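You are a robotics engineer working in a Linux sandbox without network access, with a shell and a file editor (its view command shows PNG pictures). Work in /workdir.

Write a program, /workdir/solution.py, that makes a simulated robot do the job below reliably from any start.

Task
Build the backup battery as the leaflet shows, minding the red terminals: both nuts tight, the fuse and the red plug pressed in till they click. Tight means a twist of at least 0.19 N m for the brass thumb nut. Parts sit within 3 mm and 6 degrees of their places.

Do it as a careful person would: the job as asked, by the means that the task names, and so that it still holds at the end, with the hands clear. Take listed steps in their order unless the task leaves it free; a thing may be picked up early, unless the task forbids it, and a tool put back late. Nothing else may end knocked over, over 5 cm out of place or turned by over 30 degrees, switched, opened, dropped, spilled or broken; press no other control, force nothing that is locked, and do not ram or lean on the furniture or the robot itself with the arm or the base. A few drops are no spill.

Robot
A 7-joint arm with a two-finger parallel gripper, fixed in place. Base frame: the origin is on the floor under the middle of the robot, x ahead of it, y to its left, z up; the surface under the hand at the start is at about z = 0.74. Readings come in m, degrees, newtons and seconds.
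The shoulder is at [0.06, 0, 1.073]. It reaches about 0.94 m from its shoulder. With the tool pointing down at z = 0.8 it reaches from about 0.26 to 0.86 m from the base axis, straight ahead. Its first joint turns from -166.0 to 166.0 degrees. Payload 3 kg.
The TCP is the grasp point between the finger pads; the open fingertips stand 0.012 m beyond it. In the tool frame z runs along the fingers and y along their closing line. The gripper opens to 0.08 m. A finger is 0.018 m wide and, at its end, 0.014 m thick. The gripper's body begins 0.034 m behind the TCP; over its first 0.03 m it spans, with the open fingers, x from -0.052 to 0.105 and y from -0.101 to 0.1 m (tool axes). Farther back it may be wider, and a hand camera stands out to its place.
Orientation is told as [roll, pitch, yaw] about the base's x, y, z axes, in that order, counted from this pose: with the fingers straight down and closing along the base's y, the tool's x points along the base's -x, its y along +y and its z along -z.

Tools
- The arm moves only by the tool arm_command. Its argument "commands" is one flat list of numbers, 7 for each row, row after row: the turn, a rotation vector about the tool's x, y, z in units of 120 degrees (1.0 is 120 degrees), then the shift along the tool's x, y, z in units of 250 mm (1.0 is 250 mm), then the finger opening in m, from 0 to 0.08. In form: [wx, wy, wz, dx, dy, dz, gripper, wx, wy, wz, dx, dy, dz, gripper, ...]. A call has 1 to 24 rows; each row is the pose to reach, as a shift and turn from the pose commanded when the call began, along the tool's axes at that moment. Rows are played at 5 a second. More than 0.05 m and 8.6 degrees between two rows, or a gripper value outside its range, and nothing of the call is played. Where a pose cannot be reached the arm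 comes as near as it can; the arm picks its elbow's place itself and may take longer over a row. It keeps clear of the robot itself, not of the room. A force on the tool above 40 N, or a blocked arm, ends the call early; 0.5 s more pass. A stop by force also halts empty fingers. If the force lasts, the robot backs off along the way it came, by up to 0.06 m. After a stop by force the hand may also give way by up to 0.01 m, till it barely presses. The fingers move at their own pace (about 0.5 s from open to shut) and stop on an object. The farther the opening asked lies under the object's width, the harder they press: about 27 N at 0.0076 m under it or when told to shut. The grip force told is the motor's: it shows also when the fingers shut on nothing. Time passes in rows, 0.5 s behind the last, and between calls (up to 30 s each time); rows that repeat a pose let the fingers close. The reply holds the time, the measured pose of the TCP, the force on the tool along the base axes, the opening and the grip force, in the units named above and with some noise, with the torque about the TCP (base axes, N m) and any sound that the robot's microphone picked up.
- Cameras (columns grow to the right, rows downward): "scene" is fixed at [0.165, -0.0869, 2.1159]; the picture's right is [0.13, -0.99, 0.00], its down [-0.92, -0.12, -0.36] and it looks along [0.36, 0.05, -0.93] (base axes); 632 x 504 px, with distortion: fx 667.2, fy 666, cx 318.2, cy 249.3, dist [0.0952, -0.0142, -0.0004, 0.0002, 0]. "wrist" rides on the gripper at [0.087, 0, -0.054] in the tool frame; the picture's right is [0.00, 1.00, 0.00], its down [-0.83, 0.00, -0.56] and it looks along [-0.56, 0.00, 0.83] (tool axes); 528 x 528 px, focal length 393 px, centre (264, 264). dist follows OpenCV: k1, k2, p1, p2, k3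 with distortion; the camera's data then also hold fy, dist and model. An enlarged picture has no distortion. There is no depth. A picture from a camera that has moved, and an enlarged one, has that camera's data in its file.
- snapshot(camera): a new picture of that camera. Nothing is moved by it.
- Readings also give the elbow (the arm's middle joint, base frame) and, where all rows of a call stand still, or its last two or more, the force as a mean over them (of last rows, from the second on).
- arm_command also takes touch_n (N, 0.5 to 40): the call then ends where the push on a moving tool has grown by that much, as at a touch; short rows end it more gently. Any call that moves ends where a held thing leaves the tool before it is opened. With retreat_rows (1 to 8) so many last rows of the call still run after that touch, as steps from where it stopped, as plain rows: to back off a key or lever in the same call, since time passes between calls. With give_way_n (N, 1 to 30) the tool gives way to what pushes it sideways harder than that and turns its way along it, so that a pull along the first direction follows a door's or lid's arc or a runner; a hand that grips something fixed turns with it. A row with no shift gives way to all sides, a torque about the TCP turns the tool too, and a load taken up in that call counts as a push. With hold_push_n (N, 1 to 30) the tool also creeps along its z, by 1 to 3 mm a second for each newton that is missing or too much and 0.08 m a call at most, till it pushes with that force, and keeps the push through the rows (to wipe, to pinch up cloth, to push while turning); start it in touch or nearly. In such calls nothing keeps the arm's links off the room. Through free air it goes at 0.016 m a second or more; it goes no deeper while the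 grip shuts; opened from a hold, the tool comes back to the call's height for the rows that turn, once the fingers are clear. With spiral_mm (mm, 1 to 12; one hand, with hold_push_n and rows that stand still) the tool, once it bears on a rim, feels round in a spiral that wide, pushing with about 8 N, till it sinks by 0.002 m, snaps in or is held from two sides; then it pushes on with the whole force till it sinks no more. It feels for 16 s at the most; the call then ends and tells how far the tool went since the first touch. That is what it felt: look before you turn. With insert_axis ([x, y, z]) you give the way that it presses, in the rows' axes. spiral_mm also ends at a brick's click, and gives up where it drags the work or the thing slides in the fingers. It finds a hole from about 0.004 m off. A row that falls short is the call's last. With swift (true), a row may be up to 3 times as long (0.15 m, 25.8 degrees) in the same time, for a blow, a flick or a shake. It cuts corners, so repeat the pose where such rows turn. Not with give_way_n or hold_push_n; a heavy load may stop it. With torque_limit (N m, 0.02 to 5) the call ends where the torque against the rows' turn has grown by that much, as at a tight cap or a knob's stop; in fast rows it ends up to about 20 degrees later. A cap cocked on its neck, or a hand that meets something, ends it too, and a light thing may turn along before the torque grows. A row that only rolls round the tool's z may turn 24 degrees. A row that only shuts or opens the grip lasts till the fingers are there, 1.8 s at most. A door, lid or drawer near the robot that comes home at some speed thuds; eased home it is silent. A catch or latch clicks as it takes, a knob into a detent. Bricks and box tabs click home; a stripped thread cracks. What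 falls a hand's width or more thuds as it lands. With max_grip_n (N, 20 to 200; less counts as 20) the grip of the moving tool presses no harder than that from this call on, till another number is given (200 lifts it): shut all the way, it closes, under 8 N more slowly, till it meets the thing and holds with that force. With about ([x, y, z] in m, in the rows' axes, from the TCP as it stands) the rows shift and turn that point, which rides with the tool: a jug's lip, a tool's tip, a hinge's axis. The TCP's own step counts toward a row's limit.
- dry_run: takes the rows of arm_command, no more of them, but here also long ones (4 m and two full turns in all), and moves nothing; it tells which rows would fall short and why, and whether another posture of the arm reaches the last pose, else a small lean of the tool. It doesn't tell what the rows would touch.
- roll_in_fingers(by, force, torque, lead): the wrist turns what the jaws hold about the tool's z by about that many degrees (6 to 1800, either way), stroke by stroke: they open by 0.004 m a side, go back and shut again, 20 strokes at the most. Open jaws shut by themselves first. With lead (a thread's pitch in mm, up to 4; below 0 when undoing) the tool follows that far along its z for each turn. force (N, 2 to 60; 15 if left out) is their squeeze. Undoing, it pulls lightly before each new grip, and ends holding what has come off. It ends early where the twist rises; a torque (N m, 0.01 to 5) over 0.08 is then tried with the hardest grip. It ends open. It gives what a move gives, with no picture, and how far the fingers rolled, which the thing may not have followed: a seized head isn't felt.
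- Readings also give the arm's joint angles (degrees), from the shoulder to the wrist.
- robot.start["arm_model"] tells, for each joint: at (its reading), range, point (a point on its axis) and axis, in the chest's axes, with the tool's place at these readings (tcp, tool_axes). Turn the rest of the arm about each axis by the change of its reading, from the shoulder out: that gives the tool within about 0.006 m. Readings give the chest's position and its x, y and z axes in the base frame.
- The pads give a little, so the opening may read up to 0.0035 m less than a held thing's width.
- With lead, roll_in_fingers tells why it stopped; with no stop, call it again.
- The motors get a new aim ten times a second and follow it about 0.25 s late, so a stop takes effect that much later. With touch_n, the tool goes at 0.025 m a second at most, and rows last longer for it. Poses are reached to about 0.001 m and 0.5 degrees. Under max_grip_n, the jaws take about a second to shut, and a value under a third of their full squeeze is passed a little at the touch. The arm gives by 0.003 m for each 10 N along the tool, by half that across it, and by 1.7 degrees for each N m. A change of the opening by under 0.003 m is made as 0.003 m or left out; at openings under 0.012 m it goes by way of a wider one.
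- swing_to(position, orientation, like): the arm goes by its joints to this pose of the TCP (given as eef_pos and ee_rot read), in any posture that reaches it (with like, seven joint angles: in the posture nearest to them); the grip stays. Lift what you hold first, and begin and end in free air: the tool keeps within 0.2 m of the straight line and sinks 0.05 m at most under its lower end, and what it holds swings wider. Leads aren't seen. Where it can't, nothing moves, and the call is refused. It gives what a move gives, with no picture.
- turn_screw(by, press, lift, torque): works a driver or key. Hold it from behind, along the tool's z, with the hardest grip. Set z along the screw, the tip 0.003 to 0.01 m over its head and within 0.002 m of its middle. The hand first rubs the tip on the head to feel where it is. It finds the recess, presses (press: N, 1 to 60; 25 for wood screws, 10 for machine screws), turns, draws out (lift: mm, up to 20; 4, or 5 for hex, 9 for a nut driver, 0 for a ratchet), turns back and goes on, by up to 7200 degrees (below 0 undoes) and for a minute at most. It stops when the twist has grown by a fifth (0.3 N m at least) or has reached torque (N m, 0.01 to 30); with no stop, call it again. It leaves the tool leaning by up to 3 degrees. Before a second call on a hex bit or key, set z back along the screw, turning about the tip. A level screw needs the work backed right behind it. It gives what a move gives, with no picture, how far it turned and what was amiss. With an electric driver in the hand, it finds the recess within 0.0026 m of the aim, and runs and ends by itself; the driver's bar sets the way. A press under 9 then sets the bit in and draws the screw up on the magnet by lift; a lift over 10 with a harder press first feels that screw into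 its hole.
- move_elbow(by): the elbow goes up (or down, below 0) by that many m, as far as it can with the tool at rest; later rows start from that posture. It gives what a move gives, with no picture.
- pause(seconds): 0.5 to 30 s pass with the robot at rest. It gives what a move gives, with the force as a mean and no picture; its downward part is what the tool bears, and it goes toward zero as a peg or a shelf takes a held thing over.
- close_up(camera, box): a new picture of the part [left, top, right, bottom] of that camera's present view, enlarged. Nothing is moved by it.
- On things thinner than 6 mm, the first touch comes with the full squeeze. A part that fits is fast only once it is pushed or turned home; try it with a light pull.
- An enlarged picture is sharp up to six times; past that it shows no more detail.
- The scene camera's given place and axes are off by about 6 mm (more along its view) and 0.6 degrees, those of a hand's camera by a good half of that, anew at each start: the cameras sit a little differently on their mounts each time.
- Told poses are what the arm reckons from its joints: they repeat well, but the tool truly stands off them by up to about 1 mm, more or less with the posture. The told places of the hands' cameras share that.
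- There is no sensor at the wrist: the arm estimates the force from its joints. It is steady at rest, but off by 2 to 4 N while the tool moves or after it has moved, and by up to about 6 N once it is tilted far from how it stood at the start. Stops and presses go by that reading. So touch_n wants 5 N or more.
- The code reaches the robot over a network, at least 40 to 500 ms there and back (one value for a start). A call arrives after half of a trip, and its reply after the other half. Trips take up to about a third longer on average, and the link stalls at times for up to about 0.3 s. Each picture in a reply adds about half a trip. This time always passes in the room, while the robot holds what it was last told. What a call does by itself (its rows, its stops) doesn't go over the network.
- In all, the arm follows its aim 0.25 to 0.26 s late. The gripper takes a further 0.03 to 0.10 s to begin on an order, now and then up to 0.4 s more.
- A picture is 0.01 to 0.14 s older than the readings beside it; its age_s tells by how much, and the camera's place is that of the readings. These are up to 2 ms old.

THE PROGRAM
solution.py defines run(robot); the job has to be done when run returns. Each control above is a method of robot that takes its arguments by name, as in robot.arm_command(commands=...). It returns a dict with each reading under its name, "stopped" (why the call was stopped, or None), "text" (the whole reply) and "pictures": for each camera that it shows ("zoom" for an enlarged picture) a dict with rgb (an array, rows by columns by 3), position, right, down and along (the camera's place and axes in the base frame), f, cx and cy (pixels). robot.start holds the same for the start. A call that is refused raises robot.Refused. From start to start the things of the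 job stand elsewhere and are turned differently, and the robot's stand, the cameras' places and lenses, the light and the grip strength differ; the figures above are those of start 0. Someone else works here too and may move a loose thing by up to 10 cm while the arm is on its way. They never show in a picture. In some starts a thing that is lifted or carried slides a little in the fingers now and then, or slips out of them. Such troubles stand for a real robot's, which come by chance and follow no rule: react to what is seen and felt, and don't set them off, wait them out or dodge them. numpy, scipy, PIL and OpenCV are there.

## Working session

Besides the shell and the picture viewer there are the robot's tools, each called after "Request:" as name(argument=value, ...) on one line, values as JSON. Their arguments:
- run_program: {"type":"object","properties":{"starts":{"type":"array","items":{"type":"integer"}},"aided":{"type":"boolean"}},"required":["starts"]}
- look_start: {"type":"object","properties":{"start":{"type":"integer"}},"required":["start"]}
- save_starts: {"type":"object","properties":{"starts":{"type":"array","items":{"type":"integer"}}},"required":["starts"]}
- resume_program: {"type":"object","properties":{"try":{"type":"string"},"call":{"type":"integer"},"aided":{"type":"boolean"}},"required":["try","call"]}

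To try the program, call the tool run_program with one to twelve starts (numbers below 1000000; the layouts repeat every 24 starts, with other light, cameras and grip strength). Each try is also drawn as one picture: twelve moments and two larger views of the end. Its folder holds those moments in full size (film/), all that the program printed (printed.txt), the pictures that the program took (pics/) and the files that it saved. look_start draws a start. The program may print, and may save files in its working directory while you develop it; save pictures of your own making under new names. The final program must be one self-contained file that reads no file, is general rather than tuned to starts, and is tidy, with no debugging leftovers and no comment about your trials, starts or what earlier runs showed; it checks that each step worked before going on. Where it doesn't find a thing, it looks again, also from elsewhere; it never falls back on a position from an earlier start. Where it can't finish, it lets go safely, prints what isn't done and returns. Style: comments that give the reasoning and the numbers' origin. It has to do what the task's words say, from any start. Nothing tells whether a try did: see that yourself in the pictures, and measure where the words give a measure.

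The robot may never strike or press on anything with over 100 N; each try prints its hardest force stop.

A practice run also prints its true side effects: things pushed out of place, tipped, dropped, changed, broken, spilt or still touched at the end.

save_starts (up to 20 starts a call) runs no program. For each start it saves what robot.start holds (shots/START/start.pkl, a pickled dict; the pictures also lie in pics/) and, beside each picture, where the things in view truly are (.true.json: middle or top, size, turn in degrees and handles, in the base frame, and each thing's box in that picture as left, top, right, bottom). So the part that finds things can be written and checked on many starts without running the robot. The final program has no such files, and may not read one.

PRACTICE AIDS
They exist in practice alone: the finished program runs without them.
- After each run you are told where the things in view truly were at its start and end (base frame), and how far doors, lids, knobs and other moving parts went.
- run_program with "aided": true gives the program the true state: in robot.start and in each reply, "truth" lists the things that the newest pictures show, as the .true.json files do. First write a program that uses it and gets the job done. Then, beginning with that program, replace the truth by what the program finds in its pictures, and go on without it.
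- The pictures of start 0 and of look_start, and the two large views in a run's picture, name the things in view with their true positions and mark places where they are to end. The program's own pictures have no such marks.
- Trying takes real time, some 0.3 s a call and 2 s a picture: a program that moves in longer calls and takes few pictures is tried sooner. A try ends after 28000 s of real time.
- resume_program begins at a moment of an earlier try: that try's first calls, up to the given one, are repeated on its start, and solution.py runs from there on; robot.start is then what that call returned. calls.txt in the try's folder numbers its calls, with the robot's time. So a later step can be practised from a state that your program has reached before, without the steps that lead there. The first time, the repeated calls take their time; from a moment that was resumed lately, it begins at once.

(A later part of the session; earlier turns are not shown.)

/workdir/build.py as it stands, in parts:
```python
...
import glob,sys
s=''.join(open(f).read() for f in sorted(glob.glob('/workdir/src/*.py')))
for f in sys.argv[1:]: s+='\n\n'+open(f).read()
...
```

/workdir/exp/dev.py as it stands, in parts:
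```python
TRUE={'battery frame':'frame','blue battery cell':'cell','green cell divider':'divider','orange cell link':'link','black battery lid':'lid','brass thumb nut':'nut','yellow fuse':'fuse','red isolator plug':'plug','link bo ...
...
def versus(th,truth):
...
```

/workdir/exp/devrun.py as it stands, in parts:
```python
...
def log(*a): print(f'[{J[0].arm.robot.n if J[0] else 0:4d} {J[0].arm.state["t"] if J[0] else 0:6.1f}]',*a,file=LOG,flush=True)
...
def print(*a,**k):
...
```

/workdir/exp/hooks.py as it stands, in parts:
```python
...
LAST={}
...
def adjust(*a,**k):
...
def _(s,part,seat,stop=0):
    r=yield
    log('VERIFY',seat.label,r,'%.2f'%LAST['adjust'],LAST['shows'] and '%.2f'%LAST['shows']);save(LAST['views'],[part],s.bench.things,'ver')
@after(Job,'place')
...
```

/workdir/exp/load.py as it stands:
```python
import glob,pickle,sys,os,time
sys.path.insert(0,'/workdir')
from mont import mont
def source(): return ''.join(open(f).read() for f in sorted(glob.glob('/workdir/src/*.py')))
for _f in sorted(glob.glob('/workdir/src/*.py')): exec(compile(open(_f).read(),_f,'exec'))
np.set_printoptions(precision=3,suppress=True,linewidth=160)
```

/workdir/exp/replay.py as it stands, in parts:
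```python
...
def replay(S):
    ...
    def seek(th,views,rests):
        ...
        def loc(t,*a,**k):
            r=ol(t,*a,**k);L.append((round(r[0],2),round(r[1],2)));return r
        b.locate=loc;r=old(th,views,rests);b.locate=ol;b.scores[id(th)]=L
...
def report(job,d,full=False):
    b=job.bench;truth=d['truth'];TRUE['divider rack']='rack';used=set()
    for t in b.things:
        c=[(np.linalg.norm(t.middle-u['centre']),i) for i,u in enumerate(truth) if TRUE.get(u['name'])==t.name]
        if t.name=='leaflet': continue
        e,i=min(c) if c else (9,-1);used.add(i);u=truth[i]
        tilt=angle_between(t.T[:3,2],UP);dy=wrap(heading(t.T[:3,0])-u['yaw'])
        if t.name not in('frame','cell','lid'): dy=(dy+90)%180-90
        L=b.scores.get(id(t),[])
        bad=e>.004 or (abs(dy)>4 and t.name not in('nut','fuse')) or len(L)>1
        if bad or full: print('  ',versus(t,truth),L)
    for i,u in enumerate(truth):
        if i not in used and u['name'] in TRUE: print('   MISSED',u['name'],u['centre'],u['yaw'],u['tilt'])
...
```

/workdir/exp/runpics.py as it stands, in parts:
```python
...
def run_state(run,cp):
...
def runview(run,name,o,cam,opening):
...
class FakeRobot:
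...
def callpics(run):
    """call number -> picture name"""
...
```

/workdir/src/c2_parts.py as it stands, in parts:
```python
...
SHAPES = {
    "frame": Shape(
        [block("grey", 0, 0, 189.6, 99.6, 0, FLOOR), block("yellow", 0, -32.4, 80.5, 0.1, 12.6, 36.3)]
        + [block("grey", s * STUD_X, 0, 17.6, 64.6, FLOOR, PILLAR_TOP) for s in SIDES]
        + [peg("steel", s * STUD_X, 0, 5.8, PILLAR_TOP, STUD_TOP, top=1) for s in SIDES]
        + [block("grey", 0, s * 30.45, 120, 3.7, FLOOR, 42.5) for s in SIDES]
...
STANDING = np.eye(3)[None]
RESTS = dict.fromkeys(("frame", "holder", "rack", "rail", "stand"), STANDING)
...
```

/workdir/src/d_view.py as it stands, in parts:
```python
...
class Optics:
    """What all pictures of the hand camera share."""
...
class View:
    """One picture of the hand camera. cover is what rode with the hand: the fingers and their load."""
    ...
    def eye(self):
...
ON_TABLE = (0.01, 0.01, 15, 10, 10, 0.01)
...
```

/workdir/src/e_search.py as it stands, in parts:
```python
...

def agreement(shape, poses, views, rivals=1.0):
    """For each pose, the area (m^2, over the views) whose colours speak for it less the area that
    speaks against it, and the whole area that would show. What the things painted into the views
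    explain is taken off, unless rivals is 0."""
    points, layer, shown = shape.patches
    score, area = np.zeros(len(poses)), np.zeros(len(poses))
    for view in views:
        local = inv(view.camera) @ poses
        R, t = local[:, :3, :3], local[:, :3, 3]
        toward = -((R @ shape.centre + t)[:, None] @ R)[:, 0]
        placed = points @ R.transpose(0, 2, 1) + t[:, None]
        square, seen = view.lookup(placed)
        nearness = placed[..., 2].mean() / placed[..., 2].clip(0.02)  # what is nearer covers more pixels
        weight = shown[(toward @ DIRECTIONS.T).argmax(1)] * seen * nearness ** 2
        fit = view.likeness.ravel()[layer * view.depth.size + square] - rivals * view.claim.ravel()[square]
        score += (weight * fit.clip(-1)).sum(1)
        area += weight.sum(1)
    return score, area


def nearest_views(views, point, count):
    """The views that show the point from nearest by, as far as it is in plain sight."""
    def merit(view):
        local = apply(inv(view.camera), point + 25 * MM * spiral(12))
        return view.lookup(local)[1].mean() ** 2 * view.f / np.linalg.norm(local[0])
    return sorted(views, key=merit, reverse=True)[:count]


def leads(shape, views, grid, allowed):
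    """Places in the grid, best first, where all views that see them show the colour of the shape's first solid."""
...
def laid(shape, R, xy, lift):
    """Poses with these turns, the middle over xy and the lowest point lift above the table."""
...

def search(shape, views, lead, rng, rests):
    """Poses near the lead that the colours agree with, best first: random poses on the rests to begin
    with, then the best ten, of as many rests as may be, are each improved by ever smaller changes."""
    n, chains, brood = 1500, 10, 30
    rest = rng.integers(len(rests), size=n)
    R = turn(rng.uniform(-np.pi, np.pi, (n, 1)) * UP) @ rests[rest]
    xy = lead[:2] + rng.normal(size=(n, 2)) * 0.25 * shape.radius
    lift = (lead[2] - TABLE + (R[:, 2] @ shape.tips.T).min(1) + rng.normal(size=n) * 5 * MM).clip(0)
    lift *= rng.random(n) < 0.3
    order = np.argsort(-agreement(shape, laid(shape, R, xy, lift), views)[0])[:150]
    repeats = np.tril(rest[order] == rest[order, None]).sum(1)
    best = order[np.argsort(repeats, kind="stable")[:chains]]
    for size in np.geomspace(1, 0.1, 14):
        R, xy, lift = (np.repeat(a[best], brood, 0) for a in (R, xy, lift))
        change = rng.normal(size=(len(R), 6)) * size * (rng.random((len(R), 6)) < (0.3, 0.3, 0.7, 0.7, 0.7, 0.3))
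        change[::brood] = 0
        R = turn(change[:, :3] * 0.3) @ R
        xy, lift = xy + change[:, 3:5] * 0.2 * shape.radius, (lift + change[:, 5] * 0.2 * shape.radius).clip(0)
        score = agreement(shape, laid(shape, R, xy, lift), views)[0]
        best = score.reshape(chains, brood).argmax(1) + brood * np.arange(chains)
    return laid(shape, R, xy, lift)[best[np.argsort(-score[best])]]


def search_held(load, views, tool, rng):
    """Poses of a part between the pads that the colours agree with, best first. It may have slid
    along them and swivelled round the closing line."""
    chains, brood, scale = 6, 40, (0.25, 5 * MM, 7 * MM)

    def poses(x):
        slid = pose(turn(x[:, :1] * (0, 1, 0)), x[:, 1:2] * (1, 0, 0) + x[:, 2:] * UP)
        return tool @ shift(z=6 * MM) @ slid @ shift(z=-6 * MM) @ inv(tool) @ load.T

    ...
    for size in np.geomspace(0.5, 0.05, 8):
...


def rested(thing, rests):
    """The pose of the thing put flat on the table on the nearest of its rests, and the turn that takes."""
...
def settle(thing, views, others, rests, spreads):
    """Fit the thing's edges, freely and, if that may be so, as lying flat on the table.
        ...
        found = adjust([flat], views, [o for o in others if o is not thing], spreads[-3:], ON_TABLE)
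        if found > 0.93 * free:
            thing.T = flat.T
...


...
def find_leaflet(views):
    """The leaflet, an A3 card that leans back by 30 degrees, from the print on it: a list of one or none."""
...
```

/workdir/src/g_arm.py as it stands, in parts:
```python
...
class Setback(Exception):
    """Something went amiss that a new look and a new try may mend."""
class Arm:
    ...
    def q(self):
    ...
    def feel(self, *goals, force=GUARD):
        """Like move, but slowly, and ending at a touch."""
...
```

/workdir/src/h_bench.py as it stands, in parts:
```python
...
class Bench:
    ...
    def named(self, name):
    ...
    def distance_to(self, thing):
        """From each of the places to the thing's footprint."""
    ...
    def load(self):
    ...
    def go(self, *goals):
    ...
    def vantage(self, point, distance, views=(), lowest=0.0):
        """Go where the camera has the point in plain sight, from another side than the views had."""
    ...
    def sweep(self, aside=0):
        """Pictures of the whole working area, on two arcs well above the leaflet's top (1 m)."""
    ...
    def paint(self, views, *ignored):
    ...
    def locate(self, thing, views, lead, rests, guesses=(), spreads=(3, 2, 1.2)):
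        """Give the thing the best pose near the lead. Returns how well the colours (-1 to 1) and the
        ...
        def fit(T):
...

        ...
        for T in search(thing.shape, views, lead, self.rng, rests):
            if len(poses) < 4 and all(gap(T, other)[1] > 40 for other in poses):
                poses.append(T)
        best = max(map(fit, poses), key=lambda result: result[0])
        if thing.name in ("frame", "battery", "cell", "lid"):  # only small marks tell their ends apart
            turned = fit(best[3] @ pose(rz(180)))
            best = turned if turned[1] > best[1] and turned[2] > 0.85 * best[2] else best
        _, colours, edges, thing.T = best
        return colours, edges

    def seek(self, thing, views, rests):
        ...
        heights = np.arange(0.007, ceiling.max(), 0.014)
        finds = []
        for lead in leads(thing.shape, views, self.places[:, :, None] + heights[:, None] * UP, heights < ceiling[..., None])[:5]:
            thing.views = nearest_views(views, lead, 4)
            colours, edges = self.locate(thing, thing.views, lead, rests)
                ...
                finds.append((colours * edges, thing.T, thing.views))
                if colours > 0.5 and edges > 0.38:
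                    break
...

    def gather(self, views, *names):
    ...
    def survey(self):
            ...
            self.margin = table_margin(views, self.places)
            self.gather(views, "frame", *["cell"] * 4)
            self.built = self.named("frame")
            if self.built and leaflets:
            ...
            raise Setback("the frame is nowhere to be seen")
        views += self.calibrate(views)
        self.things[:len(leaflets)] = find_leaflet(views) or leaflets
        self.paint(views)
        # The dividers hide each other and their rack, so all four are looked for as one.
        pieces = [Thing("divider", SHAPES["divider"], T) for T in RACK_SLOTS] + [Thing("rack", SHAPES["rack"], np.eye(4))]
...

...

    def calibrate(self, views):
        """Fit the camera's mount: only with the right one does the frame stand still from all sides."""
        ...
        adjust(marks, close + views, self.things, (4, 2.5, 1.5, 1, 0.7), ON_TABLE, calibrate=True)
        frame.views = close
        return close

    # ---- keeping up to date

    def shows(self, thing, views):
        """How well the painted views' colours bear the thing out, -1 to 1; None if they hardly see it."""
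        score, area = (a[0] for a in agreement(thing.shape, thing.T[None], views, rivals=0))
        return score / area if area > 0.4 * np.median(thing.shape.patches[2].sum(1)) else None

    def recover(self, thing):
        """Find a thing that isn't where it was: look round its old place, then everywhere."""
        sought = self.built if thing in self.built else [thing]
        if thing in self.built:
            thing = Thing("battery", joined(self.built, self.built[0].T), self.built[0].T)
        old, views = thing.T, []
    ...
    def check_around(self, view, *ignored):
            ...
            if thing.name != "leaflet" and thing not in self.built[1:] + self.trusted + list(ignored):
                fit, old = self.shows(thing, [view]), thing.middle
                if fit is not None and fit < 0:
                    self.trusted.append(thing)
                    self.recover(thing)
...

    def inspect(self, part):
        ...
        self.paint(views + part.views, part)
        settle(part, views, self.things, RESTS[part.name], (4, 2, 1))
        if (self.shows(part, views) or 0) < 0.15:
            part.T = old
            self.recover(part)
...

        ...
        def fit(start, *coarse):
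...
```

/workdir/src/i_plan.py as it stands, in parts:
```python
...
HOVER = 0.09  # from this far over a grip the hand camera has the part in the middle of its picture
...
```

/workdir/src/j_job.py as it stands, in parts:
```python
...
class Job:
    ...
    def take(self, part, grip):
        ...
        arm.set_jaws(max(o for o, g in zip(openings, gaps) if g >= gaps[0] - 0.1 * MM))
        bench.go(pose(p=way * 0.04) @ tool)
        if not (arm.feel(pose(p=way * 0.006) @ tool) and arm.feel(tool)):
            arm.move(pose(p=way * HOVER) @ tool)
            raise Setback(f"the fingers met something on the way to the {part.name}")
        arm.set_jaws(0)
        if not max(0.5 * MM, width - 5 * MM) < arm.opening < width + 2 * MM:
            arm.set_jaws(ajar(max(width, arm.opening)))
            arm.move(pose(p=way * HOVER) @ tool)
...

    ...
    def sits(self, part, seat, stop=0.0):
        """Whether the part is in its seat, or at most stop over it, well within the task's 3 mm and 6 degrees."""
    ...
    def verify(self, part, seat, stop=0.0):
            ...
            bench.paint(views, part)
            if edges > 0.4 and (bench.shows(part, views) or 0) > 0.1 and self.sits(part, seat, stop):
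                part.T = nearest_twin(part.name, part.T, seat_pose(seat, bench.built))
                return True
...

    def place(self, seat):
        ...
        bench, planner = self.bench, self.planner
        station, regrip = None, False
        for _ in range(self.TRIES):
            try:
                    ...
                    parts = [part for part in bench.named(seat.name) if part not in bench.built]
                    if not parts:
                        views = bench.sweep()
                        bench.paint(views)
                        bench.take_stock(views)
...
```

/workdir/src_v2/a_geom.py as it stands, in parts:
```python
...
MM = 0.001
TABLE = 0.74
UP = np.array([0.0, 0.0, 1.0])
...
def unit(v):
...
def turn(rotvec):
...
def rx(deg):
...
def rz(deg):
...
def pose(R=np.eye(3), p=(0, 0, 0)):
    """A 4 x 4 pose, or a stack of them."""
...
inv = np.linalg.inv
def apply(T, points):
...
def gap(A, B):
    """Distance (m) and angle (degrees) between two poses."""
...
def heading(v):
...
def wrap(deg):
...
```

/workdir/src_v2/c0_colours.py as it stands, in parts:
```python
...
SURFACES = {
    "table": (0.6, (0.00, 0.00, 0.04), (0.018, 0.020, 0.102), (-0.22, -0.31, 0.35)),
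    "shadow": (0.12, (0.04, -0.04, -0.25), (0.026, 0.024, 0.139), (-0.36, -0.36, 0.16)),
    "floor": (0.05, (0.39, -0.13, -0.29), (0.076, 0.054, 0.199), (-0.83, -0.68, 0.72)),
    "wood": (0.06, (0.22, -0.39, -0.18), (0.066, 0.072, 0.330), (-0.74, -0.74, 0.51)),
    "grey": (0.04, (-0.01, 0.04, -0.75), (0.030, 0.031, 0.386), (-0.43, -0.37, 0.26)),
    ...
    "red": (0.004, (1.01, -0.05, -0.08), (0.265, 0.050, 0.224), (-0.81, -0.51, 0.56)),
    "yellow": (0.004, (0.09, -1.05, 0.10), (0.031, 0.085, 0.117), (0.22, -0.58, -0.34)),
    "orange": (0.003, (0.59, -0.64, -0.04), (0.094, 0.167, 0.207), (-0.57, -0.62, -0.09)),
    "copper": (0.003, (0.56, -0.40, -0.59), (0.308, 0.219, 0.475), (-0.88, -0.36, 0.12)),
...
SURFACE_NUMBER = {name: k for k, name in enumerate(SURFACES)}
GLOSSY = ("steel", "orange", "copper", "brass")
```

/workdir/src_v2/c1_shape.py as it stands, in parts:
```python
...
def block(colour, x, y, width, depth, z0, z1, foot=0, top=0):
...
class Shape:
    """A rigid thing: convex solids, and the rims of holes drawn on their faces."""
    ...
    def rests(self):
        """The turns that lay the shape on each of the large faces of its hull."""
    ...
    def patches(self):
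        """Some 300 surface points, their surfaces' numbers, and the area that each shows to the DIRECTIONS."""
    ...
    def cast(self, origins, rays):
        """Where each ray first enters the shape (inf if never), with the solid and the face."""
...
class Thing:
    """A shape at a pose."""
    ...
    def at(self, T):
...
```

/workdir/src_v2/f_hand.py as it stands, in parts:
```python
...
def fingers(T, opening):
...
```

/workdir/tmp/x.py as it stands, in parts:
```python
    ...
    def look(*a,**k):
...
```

```bash
cd /workdir; sed -i 's/block("yellow", 0, -32.4, 80.5/block("label", 0, -32.4, 80.5/' src/c2_parts.py; sed -i 's/^    "orange": /    "label": (0.002, (0.2, -0.8, -0.4), (0.08, 0.2, 0.4), (-0.3, -0.5, 0.0)),\n    "orange": /' src/c0_colours.py
cat > exp/colourdata.py <<'E'
exec(open('/workdir/exp/replay.py').read().split("if __name__")[0])
TRUE['divider rack']='rack'
def true_things(S):
    d=pickle.load(open(f'/workdir/tmp/sv_{S}.pkl','rb'));c=pickle.load(open(f'/workdir/tmp/cp_{S}.pkl','rb'))
    o=Optics();o.mount,o.white=c['mount'],c['white']
    things=[Thing(n,SHAPES.get(n) or Shape([block("table",0,29,s[0]/MM,60,0,305)]),T) for n,T,s,v in c['things']]
    views=[View(r['pic'],o,fingers(r['T'],.08)) for r in d['rec']]
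    for t in things:
        if t.name in('frame','cell'):
            u=min(d['truth'],key=lambda u:np.linalg.norm(t.middle-u['centre']))
            if abs(wrap(heading(t.T[:3,0])-u['yaw']))>90: t.T=t.T@pose(rz(180))
    if not any(t.name=='lid' for t in things):
        u=[u for u in d['truth'] if 'lid' in u['name'] and 'black' in u['name']][0]
        t=Thing('lid',SHAPES['lid'],laid(SHAPES['lid'],(rz(u['yaw'])@rx(28))[None],np.array([u['centre'][:2]]),0)[0])
        for v in views: v.paint(things)
        print('lid',settle(t,nearest_views(views,t.middle,4),things,RESTS['lid'],(6,3,2,1)));things.append(t)
    return d,o,things,views
def labelled(v,things):
    uv=(np.stack(np.meshgrid(np.arange(264),np.arange(264)),-1)+.5)*2
    rays=v.rays(uv.reshape(-1,2));D=np.full(len(rays),np.inf);L=np.full(len(rays),'',dtype='U24')
    for o in things+v.cover:
        S=o.shape;m=o.middle-v.eye
        near=np.nonzero(np.linalg.norm(np.cross(unit(rays),m),axis=1)<S.radius)[0]
        for ch in np.array_split(near,len(near)//8000+1):
            if not len(ch): continue
            d,s,f=S.cast(apply(inv(o.T),v.eye),rays[ch]@o.T[:3,:3]);b=d<D[ch]
            D[ch[b]]=d[b];L[ch[b]]=np.array([o.name+':'+x.colour for x in S.solids])[s[b]]
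    L=L.reshape(264,264);col=cv2.resize(v.rgb.astype(np.float32),(264,264),interpolation=cv2.INTER_AREA)/v.optics.white
    out={}
    for k in np.unique(L):
        if k and k.split(':')[0] not in('finger','leaflet'):
            m=ndimage.binary_erosion(L==k);px=col[m]
            if len(px): out[k]=px[np.random.default_rng(0).permutation(len(px))[:300]]
    return out
if __name__=='__main__':
    data={}
    for S in range(25,36):
        d,o,things,views=true_things(S)
        for v in views:
            for k,px in labelled(v,things).items(): data.setdefault(k,{}).setdefault(S,[]).append(px)
    run='026_start0';cp=callpics(run)
    for K,calls in ((1,(77,78,83,84)),(2,(114,115,120,121)),(3,(145,146,151,152)),(4,(188,189,194,195)),(5,(224,225,229,230)),(6,(259,260,264,265)),(7,(357,358,363,364)),(8,(427,428)),(9,(503,504,508,509))):
        c,o,things,cam=run_state(run,K)
        for n in calls:
            v,T=runview(run,cp[n],o,cam,.06)
            for k,px in labelled(v,things).items(): data.setdefault(k,{}).setdefault(0,[]).append(px)
    data={k:{S:np.concatenate(p) for S,p in d.items()} for k,d in data.items()}
    pickle.dump(data,open('/workdir/tmp/colours2.pkl','wb'))
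E
python3 exp/colourdata.py; cat > tmp/t2.py <<'E'
exec(open('/workdir/exp/load.py').read())
data=pickle.load(open('/workdir/tmp/colours2.pkl','rb'))
def feat(px): q=np.log(px+.05);return np.stack([q[:,0]-q[:,1],q[:,2]-q[:,1],q.max(1)],1)
def like(x,name):
    D={}
    for k,(sh,middle,spread,(uv,ul,vl)) in SURFACES.items():
        root=np.linalg.cholesky(np.outer(spread, spread) * [[1, uv, ul], [uv, 1, vl], [ul, vl, 1]])
        D[k]=(1 + (((x - middle) @ inv(root).T) ** 2).sum(-1) / 3) ** -3 / np.prod(np.diag(root))
    return np.clip(np.log(D[name]/sum(SURFACES[k][0]*D[k] for k in D)),-2,2)/2
for k,d in sorted(data.items()):
    X=feat(np.concatenate(list(d.values())))
    print(f'{k:15s}{len(X):6d}',np.percentile(X,[10,50,90],axis=0).T.round(2).ravel(),'|',' '.join('%4.1f'%like(feat(p),k.split(':')[1]).mean() for p in d.values()))
E
python3 tmp/t2.py
```

```text
lid 0.6221645813385369
cell:black      11911 [ 0.    0.03  0.09 -0.05  0.01  0.04 -1.9  -1.42 -0.83] |  0.9  1.0  0.9  0.8  0.9  0.9  0.9  0.7  0.9  0.9  0.9  0.7
cell:blue       46935 [-0.45 -0.3  -0.12  0.18  0.31  0.39 -1.01 -0.47 -0.08] |  1.0  0.9  1.0  1.0  1.0  1.0  1.0  1.0  1.0  1.0  1.0  0.9
cell:red        11562 [ 0.66  1.11  1.27 -0.11 -0.06  0.   -0.78 -0.28  0.04] |  1.0  1.0  1.0  1.0  1.0  1.0  1.0  1.0  1.0  1.0  1.0  1.0
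cell:steel       8889 [-0.    0.07  0.51 -0.09 -0.02  0.03 -1.07 -0.46  0.06] |  0.6  0.5  0.5  0.6  0.6  0.7  0.6  0.6  0.3  0.4  0.6  0.2
cell:white      39199 [-0.02 -0.01  0.02  0.01  0.03  0.05 -0.35 -0.02  0.15] |  0.8  0.9  0.5  0.8  0.9  0.9  0.9  0.9  0.7  0.8  0.9  0.6
divider:green   32228 [-0.08 -0.05 -0.01 -0.76 -0.61 -0.47 -1.28 -0.83 -0.24] |  1.0  1.0  1.0  1.0  1.0  1.0  1.0  1.0  1.0  1.0  1.0  0.9
frame:grey      46495 [-0.04 -0.01  0.07 -0.04  0.04  0.07 -1.82 -0.87 -0.46] |  0.9  0.9  0.9  0.9  0.9  0.9  0.9  1.0  1.0  1.0  1.0  0.8
frame:label      6252 [ 0.13  0.18  0.32 -0.99 -0.87 -0.69 -0.83 -0.13  0.09] |  1.0  1.0  1.0  1.0  1.0  1.0  1.0  1.0  1.0  1.0  1.0  1.0
frame:steel     10979 [-0.04  0.07  0.28 -0.17 -0.02  0.06 -1.08 -0.47  0.27] |  0.4  0.5  0.3  0.6  0.6  0.5  0.7  0.3  0.4  0.4  0.6  0.4
fuse:steel       2531 [-0.03  0.05  0.11 -0.08 -0.02  0.05 -0.79 -0.55  0.3 ] |  0.5  0.1  0.6  1.0  0.3  0.8  0.7  0.3  0.9  0.2  0.9  0.4
fuse:yellow     10467 [ 0.07  0.11  0.17 -1.16 -1.06 -0.66 -0.23  0.08  0.18] |  1.0  1.0  1.0  1.0  1.0  1.0  1.0  1.0  1.0  0.4  1.0  0.8
holder:wood     23164 [ 0.16  0.22  0.27 -0.45 -0.39 -0.33 -0.58 -0.08  0.04] |  1.0  1.0  1.0  1.0  1.0  1.0  1.0  1.0  1.0  1.0  1.0  0.6
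lid:black       30792 [ 0.01  0.05  0.12 -0.07 -0.    0.04 -1.82 -1.52 -0.98] |  1.0  0.7  1.0  0.7  1.0  0.8  1.0  1.0  1.0  0.9  0.9  1.0
lid:red          2090 [ 0.83  1.08  1.27 -0.12 -0.08 -0.01 -0.72 -0.39 -0.06] |  1.0  1.0  1.0  1.0  1.0  1.0  1.0  1.0  1.0  1.0  1.0  1.0
lid:silver      15241 [-0.02 -0.01  0.04 -0.    0.04  0.05 -1.29 -0.56 -0.13] |  0.8  0.8  0.9  0.7  0.7  0.9  1.0  1.0  1.0  0.9  0.9  1.0
lid:steel        4507 [-0.01  0.05  0.14 -0.08 -0.02  0.03 -1.73 -0.88 -0.04] |  0.7  0.2  0.6 -0.1  0.4  0.0  0.7  0.5  0.4  0.5  0.6
link:copper     11997 [ 0.1   0.5   0.91 -0.61 -0.34 -0.06 -1.29 -0.77 -0.09] |  0.8  0.7  0.7  0.8  0.8  0.8  0.9  0.8  0.8  0.7  0.6  0.8
link:orange     14865 [ 0.42  0.62  0.73 -0.84 -0.64 -0.35 -0.66 -0.09  0.14] |  1.0  1.0  0.9  1.0  0.9  1.0  1.0  1.0  1.0  1.0  1.0  1.0
nut:brass       15760 [ 0.14  0.32  0.56 -0.99 -0.84 -0.57 -1.09 -0.73  0.15] |  1.0  0.9  1.0  0.9  1.0  1.0  0.9  0.9  1.0  0.9  1.0  0.9
plug:red        10776 [ 0.63  1.    1.3  -0.12 -0.04  0.01 -0.61 -0.15  0.04] |  1.0  1.0  1.0  1.0  1.0  1.0  1.0  1.0  1.0  1.0  1.0  1.0
rack:wood       36880 [ 0.2   0.27  0.37 -0.55 -0.43 -0.33 -1.42 -0.8  -0.29] |  1.0  1.0  1.0  1.0  1.0  1.0  1.0  0.9  1.0  1.0  1.0  0.9
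rail:wood       36059 [ 0.14  0.22  0.29 -0.47 -0.37 -0.24 -0.67 -0.13  0.06] |  1.0  1.0  1.0  1.0  1.0  1.0  1.0  1.0  1.0  1.0  1.0  0.9
stand:wood      30719 [ 0.21  0.27  0.31 -0.49 -0.41 -0.34 -0.83 -0.29 -0.07] |  1.0  1.0  1.0  1.0  1.0  1.0  1.0  1.0  1.0  1.0  1.0  0.9
```

```bash
cd /workdir; cat > tmp/t1.py <<'E'
exec(open('/workdir/exp/colourdata.py').read().split("if __name__")[0])
d,o,things,views=true_things(28);job=Job(FakeRobot(d['start']));b=job.bench;b.optics=o
lid=[t for t in things if t.name=='lid'][0];b.things=[t for t in things if t.name in('leaflet','frame','cell','rack','divider')];b.built=b.named('frame')
b.margin=pickle.load(open('/workdir/tmp/cp_28.pkl','rb'))['margin'];b.paint(views)
ceiling = (0.4*b.margin).clip(0,.06);ceiling[b.distance_to(b.built[0]) < 0.01] = 0.2
heights = np.arange(0.007, ceiling.max(), 0.014)
L=leads(lid.shape, views, b.places[:, :, None] + heights[:, None] * UP, heights < ceiling[..., None]);print(L,lid.middle)
th=lid.at(np.eye(4))
for lead in list(L[:2])+[lid.middle]:
  for k in range(3):
    vs=nearest_views(views,lead,4);print(lead,np.round(b.locate(th,vs,lead,RESTS['lid']),2),th.middle,agreement(lid.shape,np.array([lid.T,th.T]),vs))
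print(b.places[b.margin>0].min(0),b.places[b.margin>0].max(0))
E
python3 tmp/t1.py
```

```text
Traceback (most recent call last):
  File "/workdir/tmp/t1.py", line 1, in <module>
    exec(open('/workdir/exp/colourdata.py').read().split("if __name__")[0])
    ~~~~^^^^^^^^^^^^^^^^^^^^^^^^^^^^^^^^^^^^^^^^^^^^^^^^^^^^^^^^^^^^^^^^^^^
  File "<string>", line 1
    exec(open('/workdir/exp/replay.py').read().split("
                                                     ^
SyntaxError: unterminated string literal (detected at line 1)
```

```bash
cd /workdir; python3 - <<'E'
for f,g in (('exp/replay.py','exp/replay_main.py'),('exp/colourdata.py','exp/colourdata_main.py')):
    s=open(f).read();i=s.rindex("if __name__=='__main__':")
    head=s[:i].replace('.split("if __name__")[0]','');open(f,'w').write(head);open(g,'w').write(f"exec(open('/workdir/{f}').read())\n"+s[i:])
E
sed -i 's/.split("if __name__")\[0\]//' tmp/t1.py; python3 tmp/t1.py
```

```text
lid 0.6221645813385369
[[0.556 0.581 0.789]] [0.563 0.64  0.764]
[0.556 0.581 0.789] [0.43 0.15] [0.565 0.589 0.803] (array([0.021, 0.019]), array([0.04 , 0.044]))
[0.556 0.581 0.789] [0.33 0.17] [0.543 0.578 0.774] (array([0.023, 0.017]), array([0.044, 0.051]))
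[0.556 0.581 0.789] [0.53 0.66] [0.563 0.64  0.764] (array([0.023, 0.023]), array([0.044, 0.044]))
[0.563 0.64  0.764] [0.49 0.65] [0.563 0.64  0.764] (array([0.021, 0.021]), array([0.043, 0.043]))
[0.563 0.64  0.764] [0.49 0.65] [0.563 0.64  0.764] (array([0.021, 0.021]), array([0.043, 0.043]))
[0.563 0.64  0.764] [0.46 0.14] [0.561 0.571 0.778] (array([0.021, 0.018]), array([0.042, 0.04 ]))
[-0.223 -0.131  0.74 ] [1.137 1.139 0.74 ]
```

```bash
cd /workdir; cat > exp/ed.py <<'E'
def sub(f,a,b,n=1):
    f=f if '/' in f else [g for g in __import__('glob').glob('/workdir/src/'+f+'_*.py')][0]
    s=open(f).read();assert s.count(a)>=1,(f,a);assert n==0 or s.count(a)==1,('many',f,a);open(f,'w').write(s.replace(a,b))
E
python3 - <<'E'
exec(open('/workdir/exp/ed.py').read())
sub('c0','"label": (0.002, (0.2, -0.8, -0.4), (0.08, 0.2, 0.4), (-0.3, -0.5, 0.0))','"label": (0.002, (0.20, -0.86, -0.25), (0.070, 0.110, 0.330), (0.00, -0.70, -0.20))')
sub('c0','(0.09, -1.05, 0.10), (0.031, 0.085, 0.117)','(0.11, -1.00, 0.06), (0.038, 0.170, 0.150)')
sub('c0','GLOSSY = ("steel", "orange", "copper", "brass")','''GLOSSY = ("steel", "orange", "copper", "brass")
MARKS = ("red", "label")  # all that tells one end of a cell, the lid or the frame from the other''')
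sub('e','''def agreement(shape, poses, views, rivals=1.0):''','''def agreement(shape, poses, views, rivals=1.0, only=SURFACES):''')
sub('e','''    explain is taken off, unless rivals is 0."""
    points, layer, shown = shape.patches
''','''    explain is taken off, unless rivals is 0. Only the named surfaces count."""
    points, layer, shown = shape.patches
    shown = shown * np.isin(layer, [SURFACE_NUMBER[name] for name in only])
''')
sub('e','''def nearest_views(''','''def orient(thing, views):
    """Turn the thing end for end if its marks show better that way. Tells whether they did."""
    ways = thing.T @ pose(np.array([rz(0), rz(180)]))
    marks = agreement(thing.shape, ways, views, rivals=0, only=MARKS)[0]
    turned = thing.name != "plug" and marks[1] > marks[0]
    thing.T = ways[int(turned)]
    return turned


def nearest_views(''')
sub('e','''        if found > 0.93 * free:''','''        if found > 0.93 * free or thing.lift < -2 * MM:''')
sub('h','''            if len(poses) < 4 and all(gap(T, other)[1] > 40 for other in poses):
                poses.append(T)
        best = max(map(fit, poses), key=lambda result: result[0])
        if thing.name in ("frame", "battery", "cell", "lid"):  # only small marks tell their ends apart
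            turned = fit(best[3] @ pose(rz(180)))
            best = turned if turned[1] > best[1] and turned[2] > 0.85 * best[2] else best
        _, colours, edges, thing.T = best
        return colours, edges
''','''            if len(poses) < 4 and all(np.greater(gap(T, other), (0.02, 40)).any() for other in poses):
                poses.append(T)
        _, colours, edges, thing.T = max(map(fit, poses), key=lambda result: result[0])
        if orient(thing, views):
            _, colours, edges, thing.T = fit(thing.T)
        return colours, edges
''')
sub('h','''        finds = []
        for lead in leads(thing.shape, views, self.places[:, :, None] + heights[:, None] * UP, heights < ceiling[..., None])[:5]:
''','''        grid, finds = self.places[:, :, None] + heights[:, None] * UP, []
        best = list(leads(thing.shape, views, grid, heights < ceiling[..., None]))
        for lead in best[:6] + best[:2] * 3:  # the search goes by chance, so the best leads get more tries
''')
sub('h','''                if colours > 0.5 and edges > 0.38:''','''                if colours > 0.45 and edges > 0.38:''')
sub('h','''        frame.views = close
''','''        self.paint(close + views)
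        for thing in marks:
            orient(thing, close + views)
''')
sub('h','''    def shows(self, thing, views):
        """How well the painted views' colours bear the thing out, -1 to 1; None if they hardly see it."""
        score, area = (a[0] for a in agreement(thing.shape, thing.T[None], views, rivals=0))
        return score / area if area > 0.4 * np.median(thing.shape.patches[2].sum(1)) else None
''','''    def shows(self, thing, views):
        """How well the painted views' colours bear the thing out (-1 to 1), and the share of it that they see."""
        score, area = (a[0] for a in agreement(thing.shape, thing.T[None], views, rivals=0))
        return score / (area + 1e-9), area / np.median(thing.shape.patches[2].sum(1))

    def outlined(self, thing, views):
        """Whether the thing's edges are where they should be; they show even where glare washes its colour out."""
        others = [other for other in self.things if other is not thing]
        return adjust([thing.at(thing.T)], views, others, (1.5, 1), (1, 1, 1, 1, 1, 1)) > 0.35
''')
sub('h','''                fit, old = self.shows(thing, [view]), thing.middle
                if fit is not None and fit < 0:
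''','''                (colours, seen), old = self.shows(thing, [view]), thing.middle
                if seen > 0.4 and colours < 0 and not self.outlined(thing, [view]):
''')
sub('h','''        settle(part, views, self.things, RESTS[part.name], (4, 2, 1))
        if (self.shows(part, views) or 0) < 0.15:
''','''        edges = settle(part, views, self.things, RESTS[part.name], (4, 2, 1))
        if edges < 0.5 and self.shows(part, views)[0] < 0.15:
''')
sub('j','''        bench.go(pose(p=way * 0.04) @ tool)
        if not (arm.feel(pose(p=way * 0.006) @ tool) and arm.feel(tool)):
''','''        bench.go(pose(p=way * 0.04) @ tool)
        if part not in bench.trusted and not bench.outlined(part, bench.look(part.corners, wide=False)):
            bench.trusted.append(part)
            bench.go(pose(p=way * HOVER) @ tool)
            raise Setback(f"the {part.name} seems to have been moved")
        if not (arm.feel(pose(p=way * 0.006) @ tool) and arm.feel(tool)):
''')
sub('j','''            if edges > 0.4 and (bench.shows(part, views) or 0) > 0.1 and self.sits(part, seat, stop):
''','''            orient(part, views)
            if edges > 0.4 and bench.shows(part, views)[0] > 0.1 and self.sits(part, seat, stop):
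''')
sub('j','''        station, regrip = None, False
        for _ in range(self.TRIES):''','''        station, regrip, asides = None, False, [7, -7, 0]
        for _ in range(self.TRIES):''')
sub('j','''                    if not parts:
                        views = bench.sweep()
''','''                    if not parts and not asides:
                        break
                    if not parts:
                        views = bench.sweep(asides.pop())
''')
sub('exp/hooks.py',"LAST['shows'] and '%.2f'%LAST['shows']","'%.2f'%LAST['shows'][0]")
sub('exp/replay.py',"dy=(dy+90)%180-90","dy=(dy+90)%180-90\n        if t.name in('rail','plug'): dy=0")
sub('exp/replay.py',"bad=e>.004 or","bad=(e>.004 and (i>=0 or t.name not in('rack','stand','rail','holder'))) or i>=0 and")
E
export OMP_NUM_THREADS=1 OPENBLAS_NUM_THREADS=1; (python3 exp/replay_main.py 25 26 27 28 29 30 > tmp/r1.txt 2>&1 &  python3 exp/replay_main.py 31 32 33 34 35 > tmp/r2.txt 2>&1; wait); cat tmp/r1.txt tmp/r2.txt | sed 's/np.float64//g' | cut -c1-230
```

```text
start 25
   14s leaflet 1 [-2.505  2.272 -1.142]mm [ 0.007  0.224 -0.036]deg
start 26
   frame   [ 0.645 -0.022  0.822] yaw   -77 tilt    0 lift -0.0 | err [-0.1 -0.2  0.5] yaw -77 tilt 0 [((0.82), 0.31), ((0.26), 0.08), ((0.6), 0.17), ((0.81), 0.31), ((0.77), 0.34), ((0.81), 0.31), ((0.28), 0.07), ((0.81), 0.31), 
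   cell    [0.763 0.182 0.773] yaw  -147 tilt  129 lift -0.0 | err [  3.1  -1.1 -16.6] yaw -144 tilt 0 [((0.62), 0.3), ((0.62), 0.45)]
   cell    [0.419 0.315 0.791] yaw     7 tilt    0 lift  0.0 | err [-0.7  0.4  0.5] yaw 7 tilt 0 [((0.61), 0.3), ((0.42), 0.27), ((0.53), 0.36), ((0.21), 0.18), ((0.27), 0.34), ((0.62), 0.3), ((0.42), 0.27), ((0.61), 0.3), ((0.42)
   cell    [0.758 0.027 0.79 ] yaw  -159 tilt    0 lift -0.0 | err [-0.1 -0.6  0.5] yaw -159 tilt 0 [((0.62), 0.3), ((0.42), 0.27), ((0.48), 0.11), ((0.27), 0.34), ((-0.69), 0.05), ((0.62), 0.3), ((0.42), 0.27), ((0.61), 0.3), ((0
   cell    [0.571 0.252 0.79 ] yaw     3 tilt    0 lift -0.0 | err [ 0.5 -0.5  0.5] yaw 2 tilt 0 [((0.42), 0.27), ((-0.02), 0.13), ((0.27), 0.34), ((-0.95), 0.09), ((-0.62), 0.06), ((0.42), 0.27), ((1.0), 0.0), ((0.42), 0.27), ((0
   nut     [ 0.473 -0.282  0.748] yaw    84 tilt    0 lift -0.0 | err [0.3 0.6 0.5] yaw -80 tilt 0 [((0.44), 0.52), ((-0.61), 0.1), ((-0.92), 0.11), ((0.58), 0.0), ((0.0), 0.0), ((0.0), 0.0), ((0.48), 0.43)]
   33s leaflet 1 [ 0.036  0.605 -8.921]mm [ 0.094 -0.23   0.18 ]deg
start 27
   stand   [0.771 0.312 0.756] yaw   135 tilt    0 lift -0.0 [((0.33), 0.17), ((0.95), 0.63)]
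   15s leaflet 1 [-0.574  5.083 -2.161]mm [-0.026 -0.131  0.068]deg
start 28
   not found lid [((0.2), 0.17), ((0.32), 0.16), ((0.27), 0.13), ((0.39), 0.16)]
   MISSED black battery lid [0.562, 0.64, 0.764] -61.0 28
   15s leaflet 1 [-1.272  1.82   1.646]mm [0.237 0.25  0.114]deg
start 29
   14s leaflet 1 [-0.008 -1.233  0.99 ]mm [ 0.034  0.225 -0.26 ]deg
start 30
   plug    [0.543 0.573 0.749] yaw   104 tilt  108 lift -0.0 | err [-0.8 -1.  -0.3] yaw -76 tilt 108 [((0.81), 0.23), ((0.64), 0.25), ((0.0), 0.0), ((0.88), 0.6)]
   14s leaflet 1 [-1.25   1.923 -1.185]mm [ 0.146  0.123 -0.028]deg
start 31
   cell    [0.745 0.072 0.791] yaw    30 tilt    0 lift -0.0 | err [1.1 0.4 0.5] yaw 30 tilt 0 [((0.63), 0.35), ((0.62), 0.36), ((0.61), 0.36), ((0.47), 0.35), ((0.17), 0.18), ((0.65), 0.35), ((0.62), 0.36), ((0.65), 0.35), ((0.61
   cell    [0.606 0.323 0.79 ] yaw    54 tilt    0 lift -0.0 | err [ 0.8 -0.8  0.5] yaw 54 tilt 0 [((0.62), 0.36), ((0.6), 0.36), ((0.47), 0.35), ((0.17), 0.09), ((0.61), 0.36), ((0.61), 0.36), ((0.62), 0.36), ((0.61), 0.36), ((0.
   cell    [0.477 0.112 0.79 ] yaw   -93 tilt    0 lift -0.0 | err [ 0.9 -0.2  0.5] yaw -93 tilt 0 [((0.61), 0.36), ((0.47), 0.35), ((0.14), 0.09), ((-0.51), 0.06), ((0.61), 0.36), ((0.47), 0.35), ((0.61), 0.36), ((0.47), 0.35), (
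   cell    [0.447 0.009 0.79 ] yaw  -155 tilt    0 lift -0.0 | err [ 1.1 -0.5  0.5] yaw -155 tilt 0 [((0.47), 0.35), ((0.34), 0.14), ((-0.63), 0.03), ((0.47), 0.35), ((0.2), 0.15), ((0.47), 0.35), ((1.0), 0.05), ((0.47), 0.35), ((
   29s leaflet 1 [ 1.068  0.547 -2.547]mm [-0.124 -0.233  0.531]deg
start 32
   lid     [0.826 0.373 0.764] yaw  -158 tilt   28 lift -0.0 | err [ 4.3  2.2 -4.6] yaw -157 tilt 26 [((0.84), 0.33), ((0.06), 0.15), ((-0.01), 0.11), ((0.33), 0.12), ((-0.56), 0.05), ((0.84), 0.33), ((-0.01), 0.11), ((0.84), 0.33
   link    [0.524 0.268 0.753] yaw   126 tilt    0 lift  0.0 | err [ 0.8  1.3 -4. ] yaw -56 tilt 10 [((0.75), 0.35), ((0.6), 0.0), ((-0.71), 0.1), ((0.75), 0.35), ((0.34), 0.31), ((0.75), 0.35), ((0.39), 0.11), ((0.75), 0.35), ((0
   stand   [0.771 0.36  0.756] yaw   -65 tilt    0 lift -0.0 [((0.29), 0.12), ((0.87), 0.5)]
   23s leaflet 1 [1.028 5.197 4.141]mm [-0.18   0.078 -0.099]deg
start 33
   cell    [0.451 0.461 0.79 ] yaw    47 tilt    0 lift -0.0 | err [ 0.2 -1.   0.5] yaw 47 tilt 0 [((0.53), 0.37), ((0.72), 0.17), ((0.53), 0.37), ((1.0), 0.0), ((0.53), 0.37), ((0.75), 0.14), ((0.53), 0.37), ((-0.99), 0.03)]
   16s leaflet 1 [ 2.627  3.13  -3.693]mm [-0.095 -0.294  0.062]deg
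start 34
   14s leaflet 1 [ 1.095 -0.812 -0.993]mm [-0.177 -0.271  0.349]deg
start 35
   14s leaflet 1 [ 3.711 -0.475  5.729]mm [-0.022  0.315 -0.188]deg
```

```bash
cd /workdir; python3 - <<'E'
exec(open('/workdir/exp/ed.py').read())
sub('h','''            self.gather(views, "frame", *["cell"] * 4)
''','''            self.gather(views, "frame")
''')
sub('h','''        views += self.calibrate(views)
        self.things[:len(leaflets)] = find_leaflet(views) or leaflets
        self.paint(views)
''','''        close = []
        for _ in range(5):
            self.vantage(self.built[0].middle, 0.3, close, lowest=0.22)
            close += self.look()
        views += close
        self.calibrate(self.built, views)
        self.things[:len(leaflets)] = find_leaflet(views) or leaflets
        self.paint(views)
        self.gather(views, *["cell"] * 4)
        self.calibrate([thing for thing in self.things if thing.T[2, 2] > 0.99], views)
''')
s=open('/workdir/src/h_bench.py').read()
a=s.index('    def calibrate(self, views):');b=s.index('    # ---- keeping up to date')
s=s[:a]+'''    def calibrate(self, things, views):
        """Fit the camera's mount: only with the right one do the things stand still from all sides."""
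        for thing in things:
            thing.T = rested(thing, STANDING)[0]
        adjust(things, views, self.things, (4, 2.5, 1.5, 1, 0.7), ON_TABLE, calibrate=True)
        self.paint(views)
        for thing in things:
            orient(thing, views)

'''+s[b:]
open('/workdir/src/h_bench.py','w').write(s)
s=open('/workdir/src/e_search.py').read()
a=s.index('def search(shape');b=s.index('def search_held')
s=s[:a]+'''def search(shape, views, lead, rng, rests):
    """Poses near the lead that the colours agree with, best first: random poses on the rests to begin
    with, then the best of them, of as many rests as may be, are each improved by ever smaller changes.
    Only one in three may leave the table."""
    n, chains, brood = 3000, 18, 24
    rest = rng.integers(len(rests), size=n)
    R = turn(rng.uniform(-np.pi, np.pi, (n, 1)) * UP) @ rests[rest]
    xy = lead[:2] + rng.normal(size=(n, 2)) * 0.35 * shape.radius
    lift = (lead[2] - TABLE + (R[:, 2] @ shape.tips.T).min(1) + rng.normal(size=n) * 5 * MM).clip(0)
    free = rng.random(n) < 1 / 3
    lift *= free
    order = np.argsort(-agreement(shape, laid(shape, R, xy, lift), views)[0])[:100]
    kind = (2 * rest + free)[order]
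    best = order[np.argsort(np.tril(kind == kind[:, None]).sum(1), kind="stable")[:chains]]
    for size in np.geomspace(1, 0.1, 14):
        R, xy, lift, free = (np.repeat(a[best], brood, 0) for a in (R, xy, lift, free))
        change = rng.normal(size=(len(R), 6)) * size * (rng.random((len(R), 6)) < (0.3, 0.3, 0.7, 0.7, 0.7, 0.3))
        change[::brood] = 0
        R = turn(change[:, :3] * 0.3) @ R
        xy, lift = xy + change[:, 3:5] * 0.2 * shape.radius, (lift + change[:, 5] * 0.2 * shape.radius).clip(0) * free
        score = agreement(shape, laid(shape, R, xy, lift), views)[0]
        best = score.reshape(chains, brood).argmax(1) + brood * np.arange(chains)
    return laid(shape, R, xy, lift)[best[np.argsort(-score[best])]]


'''+s[b:]
open('/workdir/src/e_search.py','w').write(s)
sub('exp/replay.py',"round(r[0],2),round(r[1],2)","round(float(r[0]),2),round(float(r[1]),2)")
sub('exp/replay.py',"versus(t,truth),L)","versus(t,truth),L[:5])")
E
export OMP_NUM_THREADS=1 OPENBLAS_NUM_THREADS=1; (python3 exp/replay_main.py 25 26 27 28 29 30 > tmp/r1.txt 2>&1 &  python3 exp/replay_main.py 31 32 33 34 35 > tmp/r2.txt 2>&1; wait); cat tmp/r1.txt tmp/r2.txt | cut -c1-200
```

```text
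start 25
   18s leaflet 1 [-2.535  2.266 -1.142]mm [ 0.006  0.229 -0.036]deg
start 26
   frame   [ 0.645 -0.022  0.822] yaw   -77 tilt    0 lift -0.0 | err [-0.1 -0.2  0.5] yaw -77 tilt 0 [(0.81, 0.31), (0.78, 0.35), (0.22, 0.18), (0.81, 0.31), (0.78, 0.35)]
   25s leaflet 1 [-0.059  0.391 -8.861]mm [ 0.065 -0.22   0.168]deg
start 27
   stand   [0.771 0.312 0.756] yaw   -45 tilt    0 lift -0.0 [(0.52, 0.15), (0.94, 0.63)]
   20s leaflet 1 [-0.57   5.094 -2.166]mm [-0.024 -0.132  0.067]deg
start 28
   lid     [0.563 0.64  0.764] yaw   -61 tilt   28 lift -0.0 | err [1.3 0.1 0.4] yaw -61 tilt 28 [(0.41, 0.15), (0.45, 0.22), (0.41, 0.15), (0.53, 0.66)]
   21s leaflet 1 [-1.302  1.857  1.654]mm [0.243 0.254 0.116]deg
start 29
   19s leaflet 1 [-0.012 -1.232  0.991]mm [ 0.034  0.226 -0.26 ]deg
start 30
   17s leaflet 1 [-1.258  1.934 -1.186]mm [ 0.147  0.124 -0.027]deg
start 31
   18s leaflet 1 [ 1.071  0.548 -2.549]mm [-0.124 -0.234  0.531]deg
start 32
   lid     [0.826 0.373 0.764] yaw  -158 tilt   28 lift -0.0 | err [ 4.3  2.2 -4.6] yaw -157 tilt 26 [(0.84, 0.33), (0.06, 0.18), (0.0, 0.43), (0.02, 0.17), (-0.41, 0.06)]
   link    [0.524 0.268 0.753] yaw   126 tilt    0 lift  0.0 | err [ 0.8  1.3 -4. ] yaw -56 tilt 10 [(0.75, 0.35), (0.53, 0.0), (-0.58, 0.14), (0.75, 0.35), (0.54, 0.0)]
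   stand   [0.771 0.36  0.756] yaw   -65 tilt    0 lift -0.0 [(0.28, 0.13), (0.87, 0.5)]
   nut     [0.877 0.261 0.749] yaw    47 tilt    0 lift  0.0 | err [-0.4  0.8  0.5] yaw -134 tilt 0 [(0.43, 0.48), (0.0, 0.0), (0.0, 0.0), (0.0, 0.0), (0.0, 0.0)]
   34s leaflet 1 [1.028 5.163 4.143]mm [-0.18   0.079 -0.1  ]deg
start 33
   18s leaflet 1 [ 2.641  3.128 -3.702]mm [-0.096 -0.296  0.062]deg
start 34
   17s leaflet 1 [ 1.1   -0.82  -0.992]mm [-0.178 -0.272  0.349]deg
start 35
   18s leaflet 1 [ 3.715 -0.477  5.732]mm [-0.023  0.314 -0.188]deg
```

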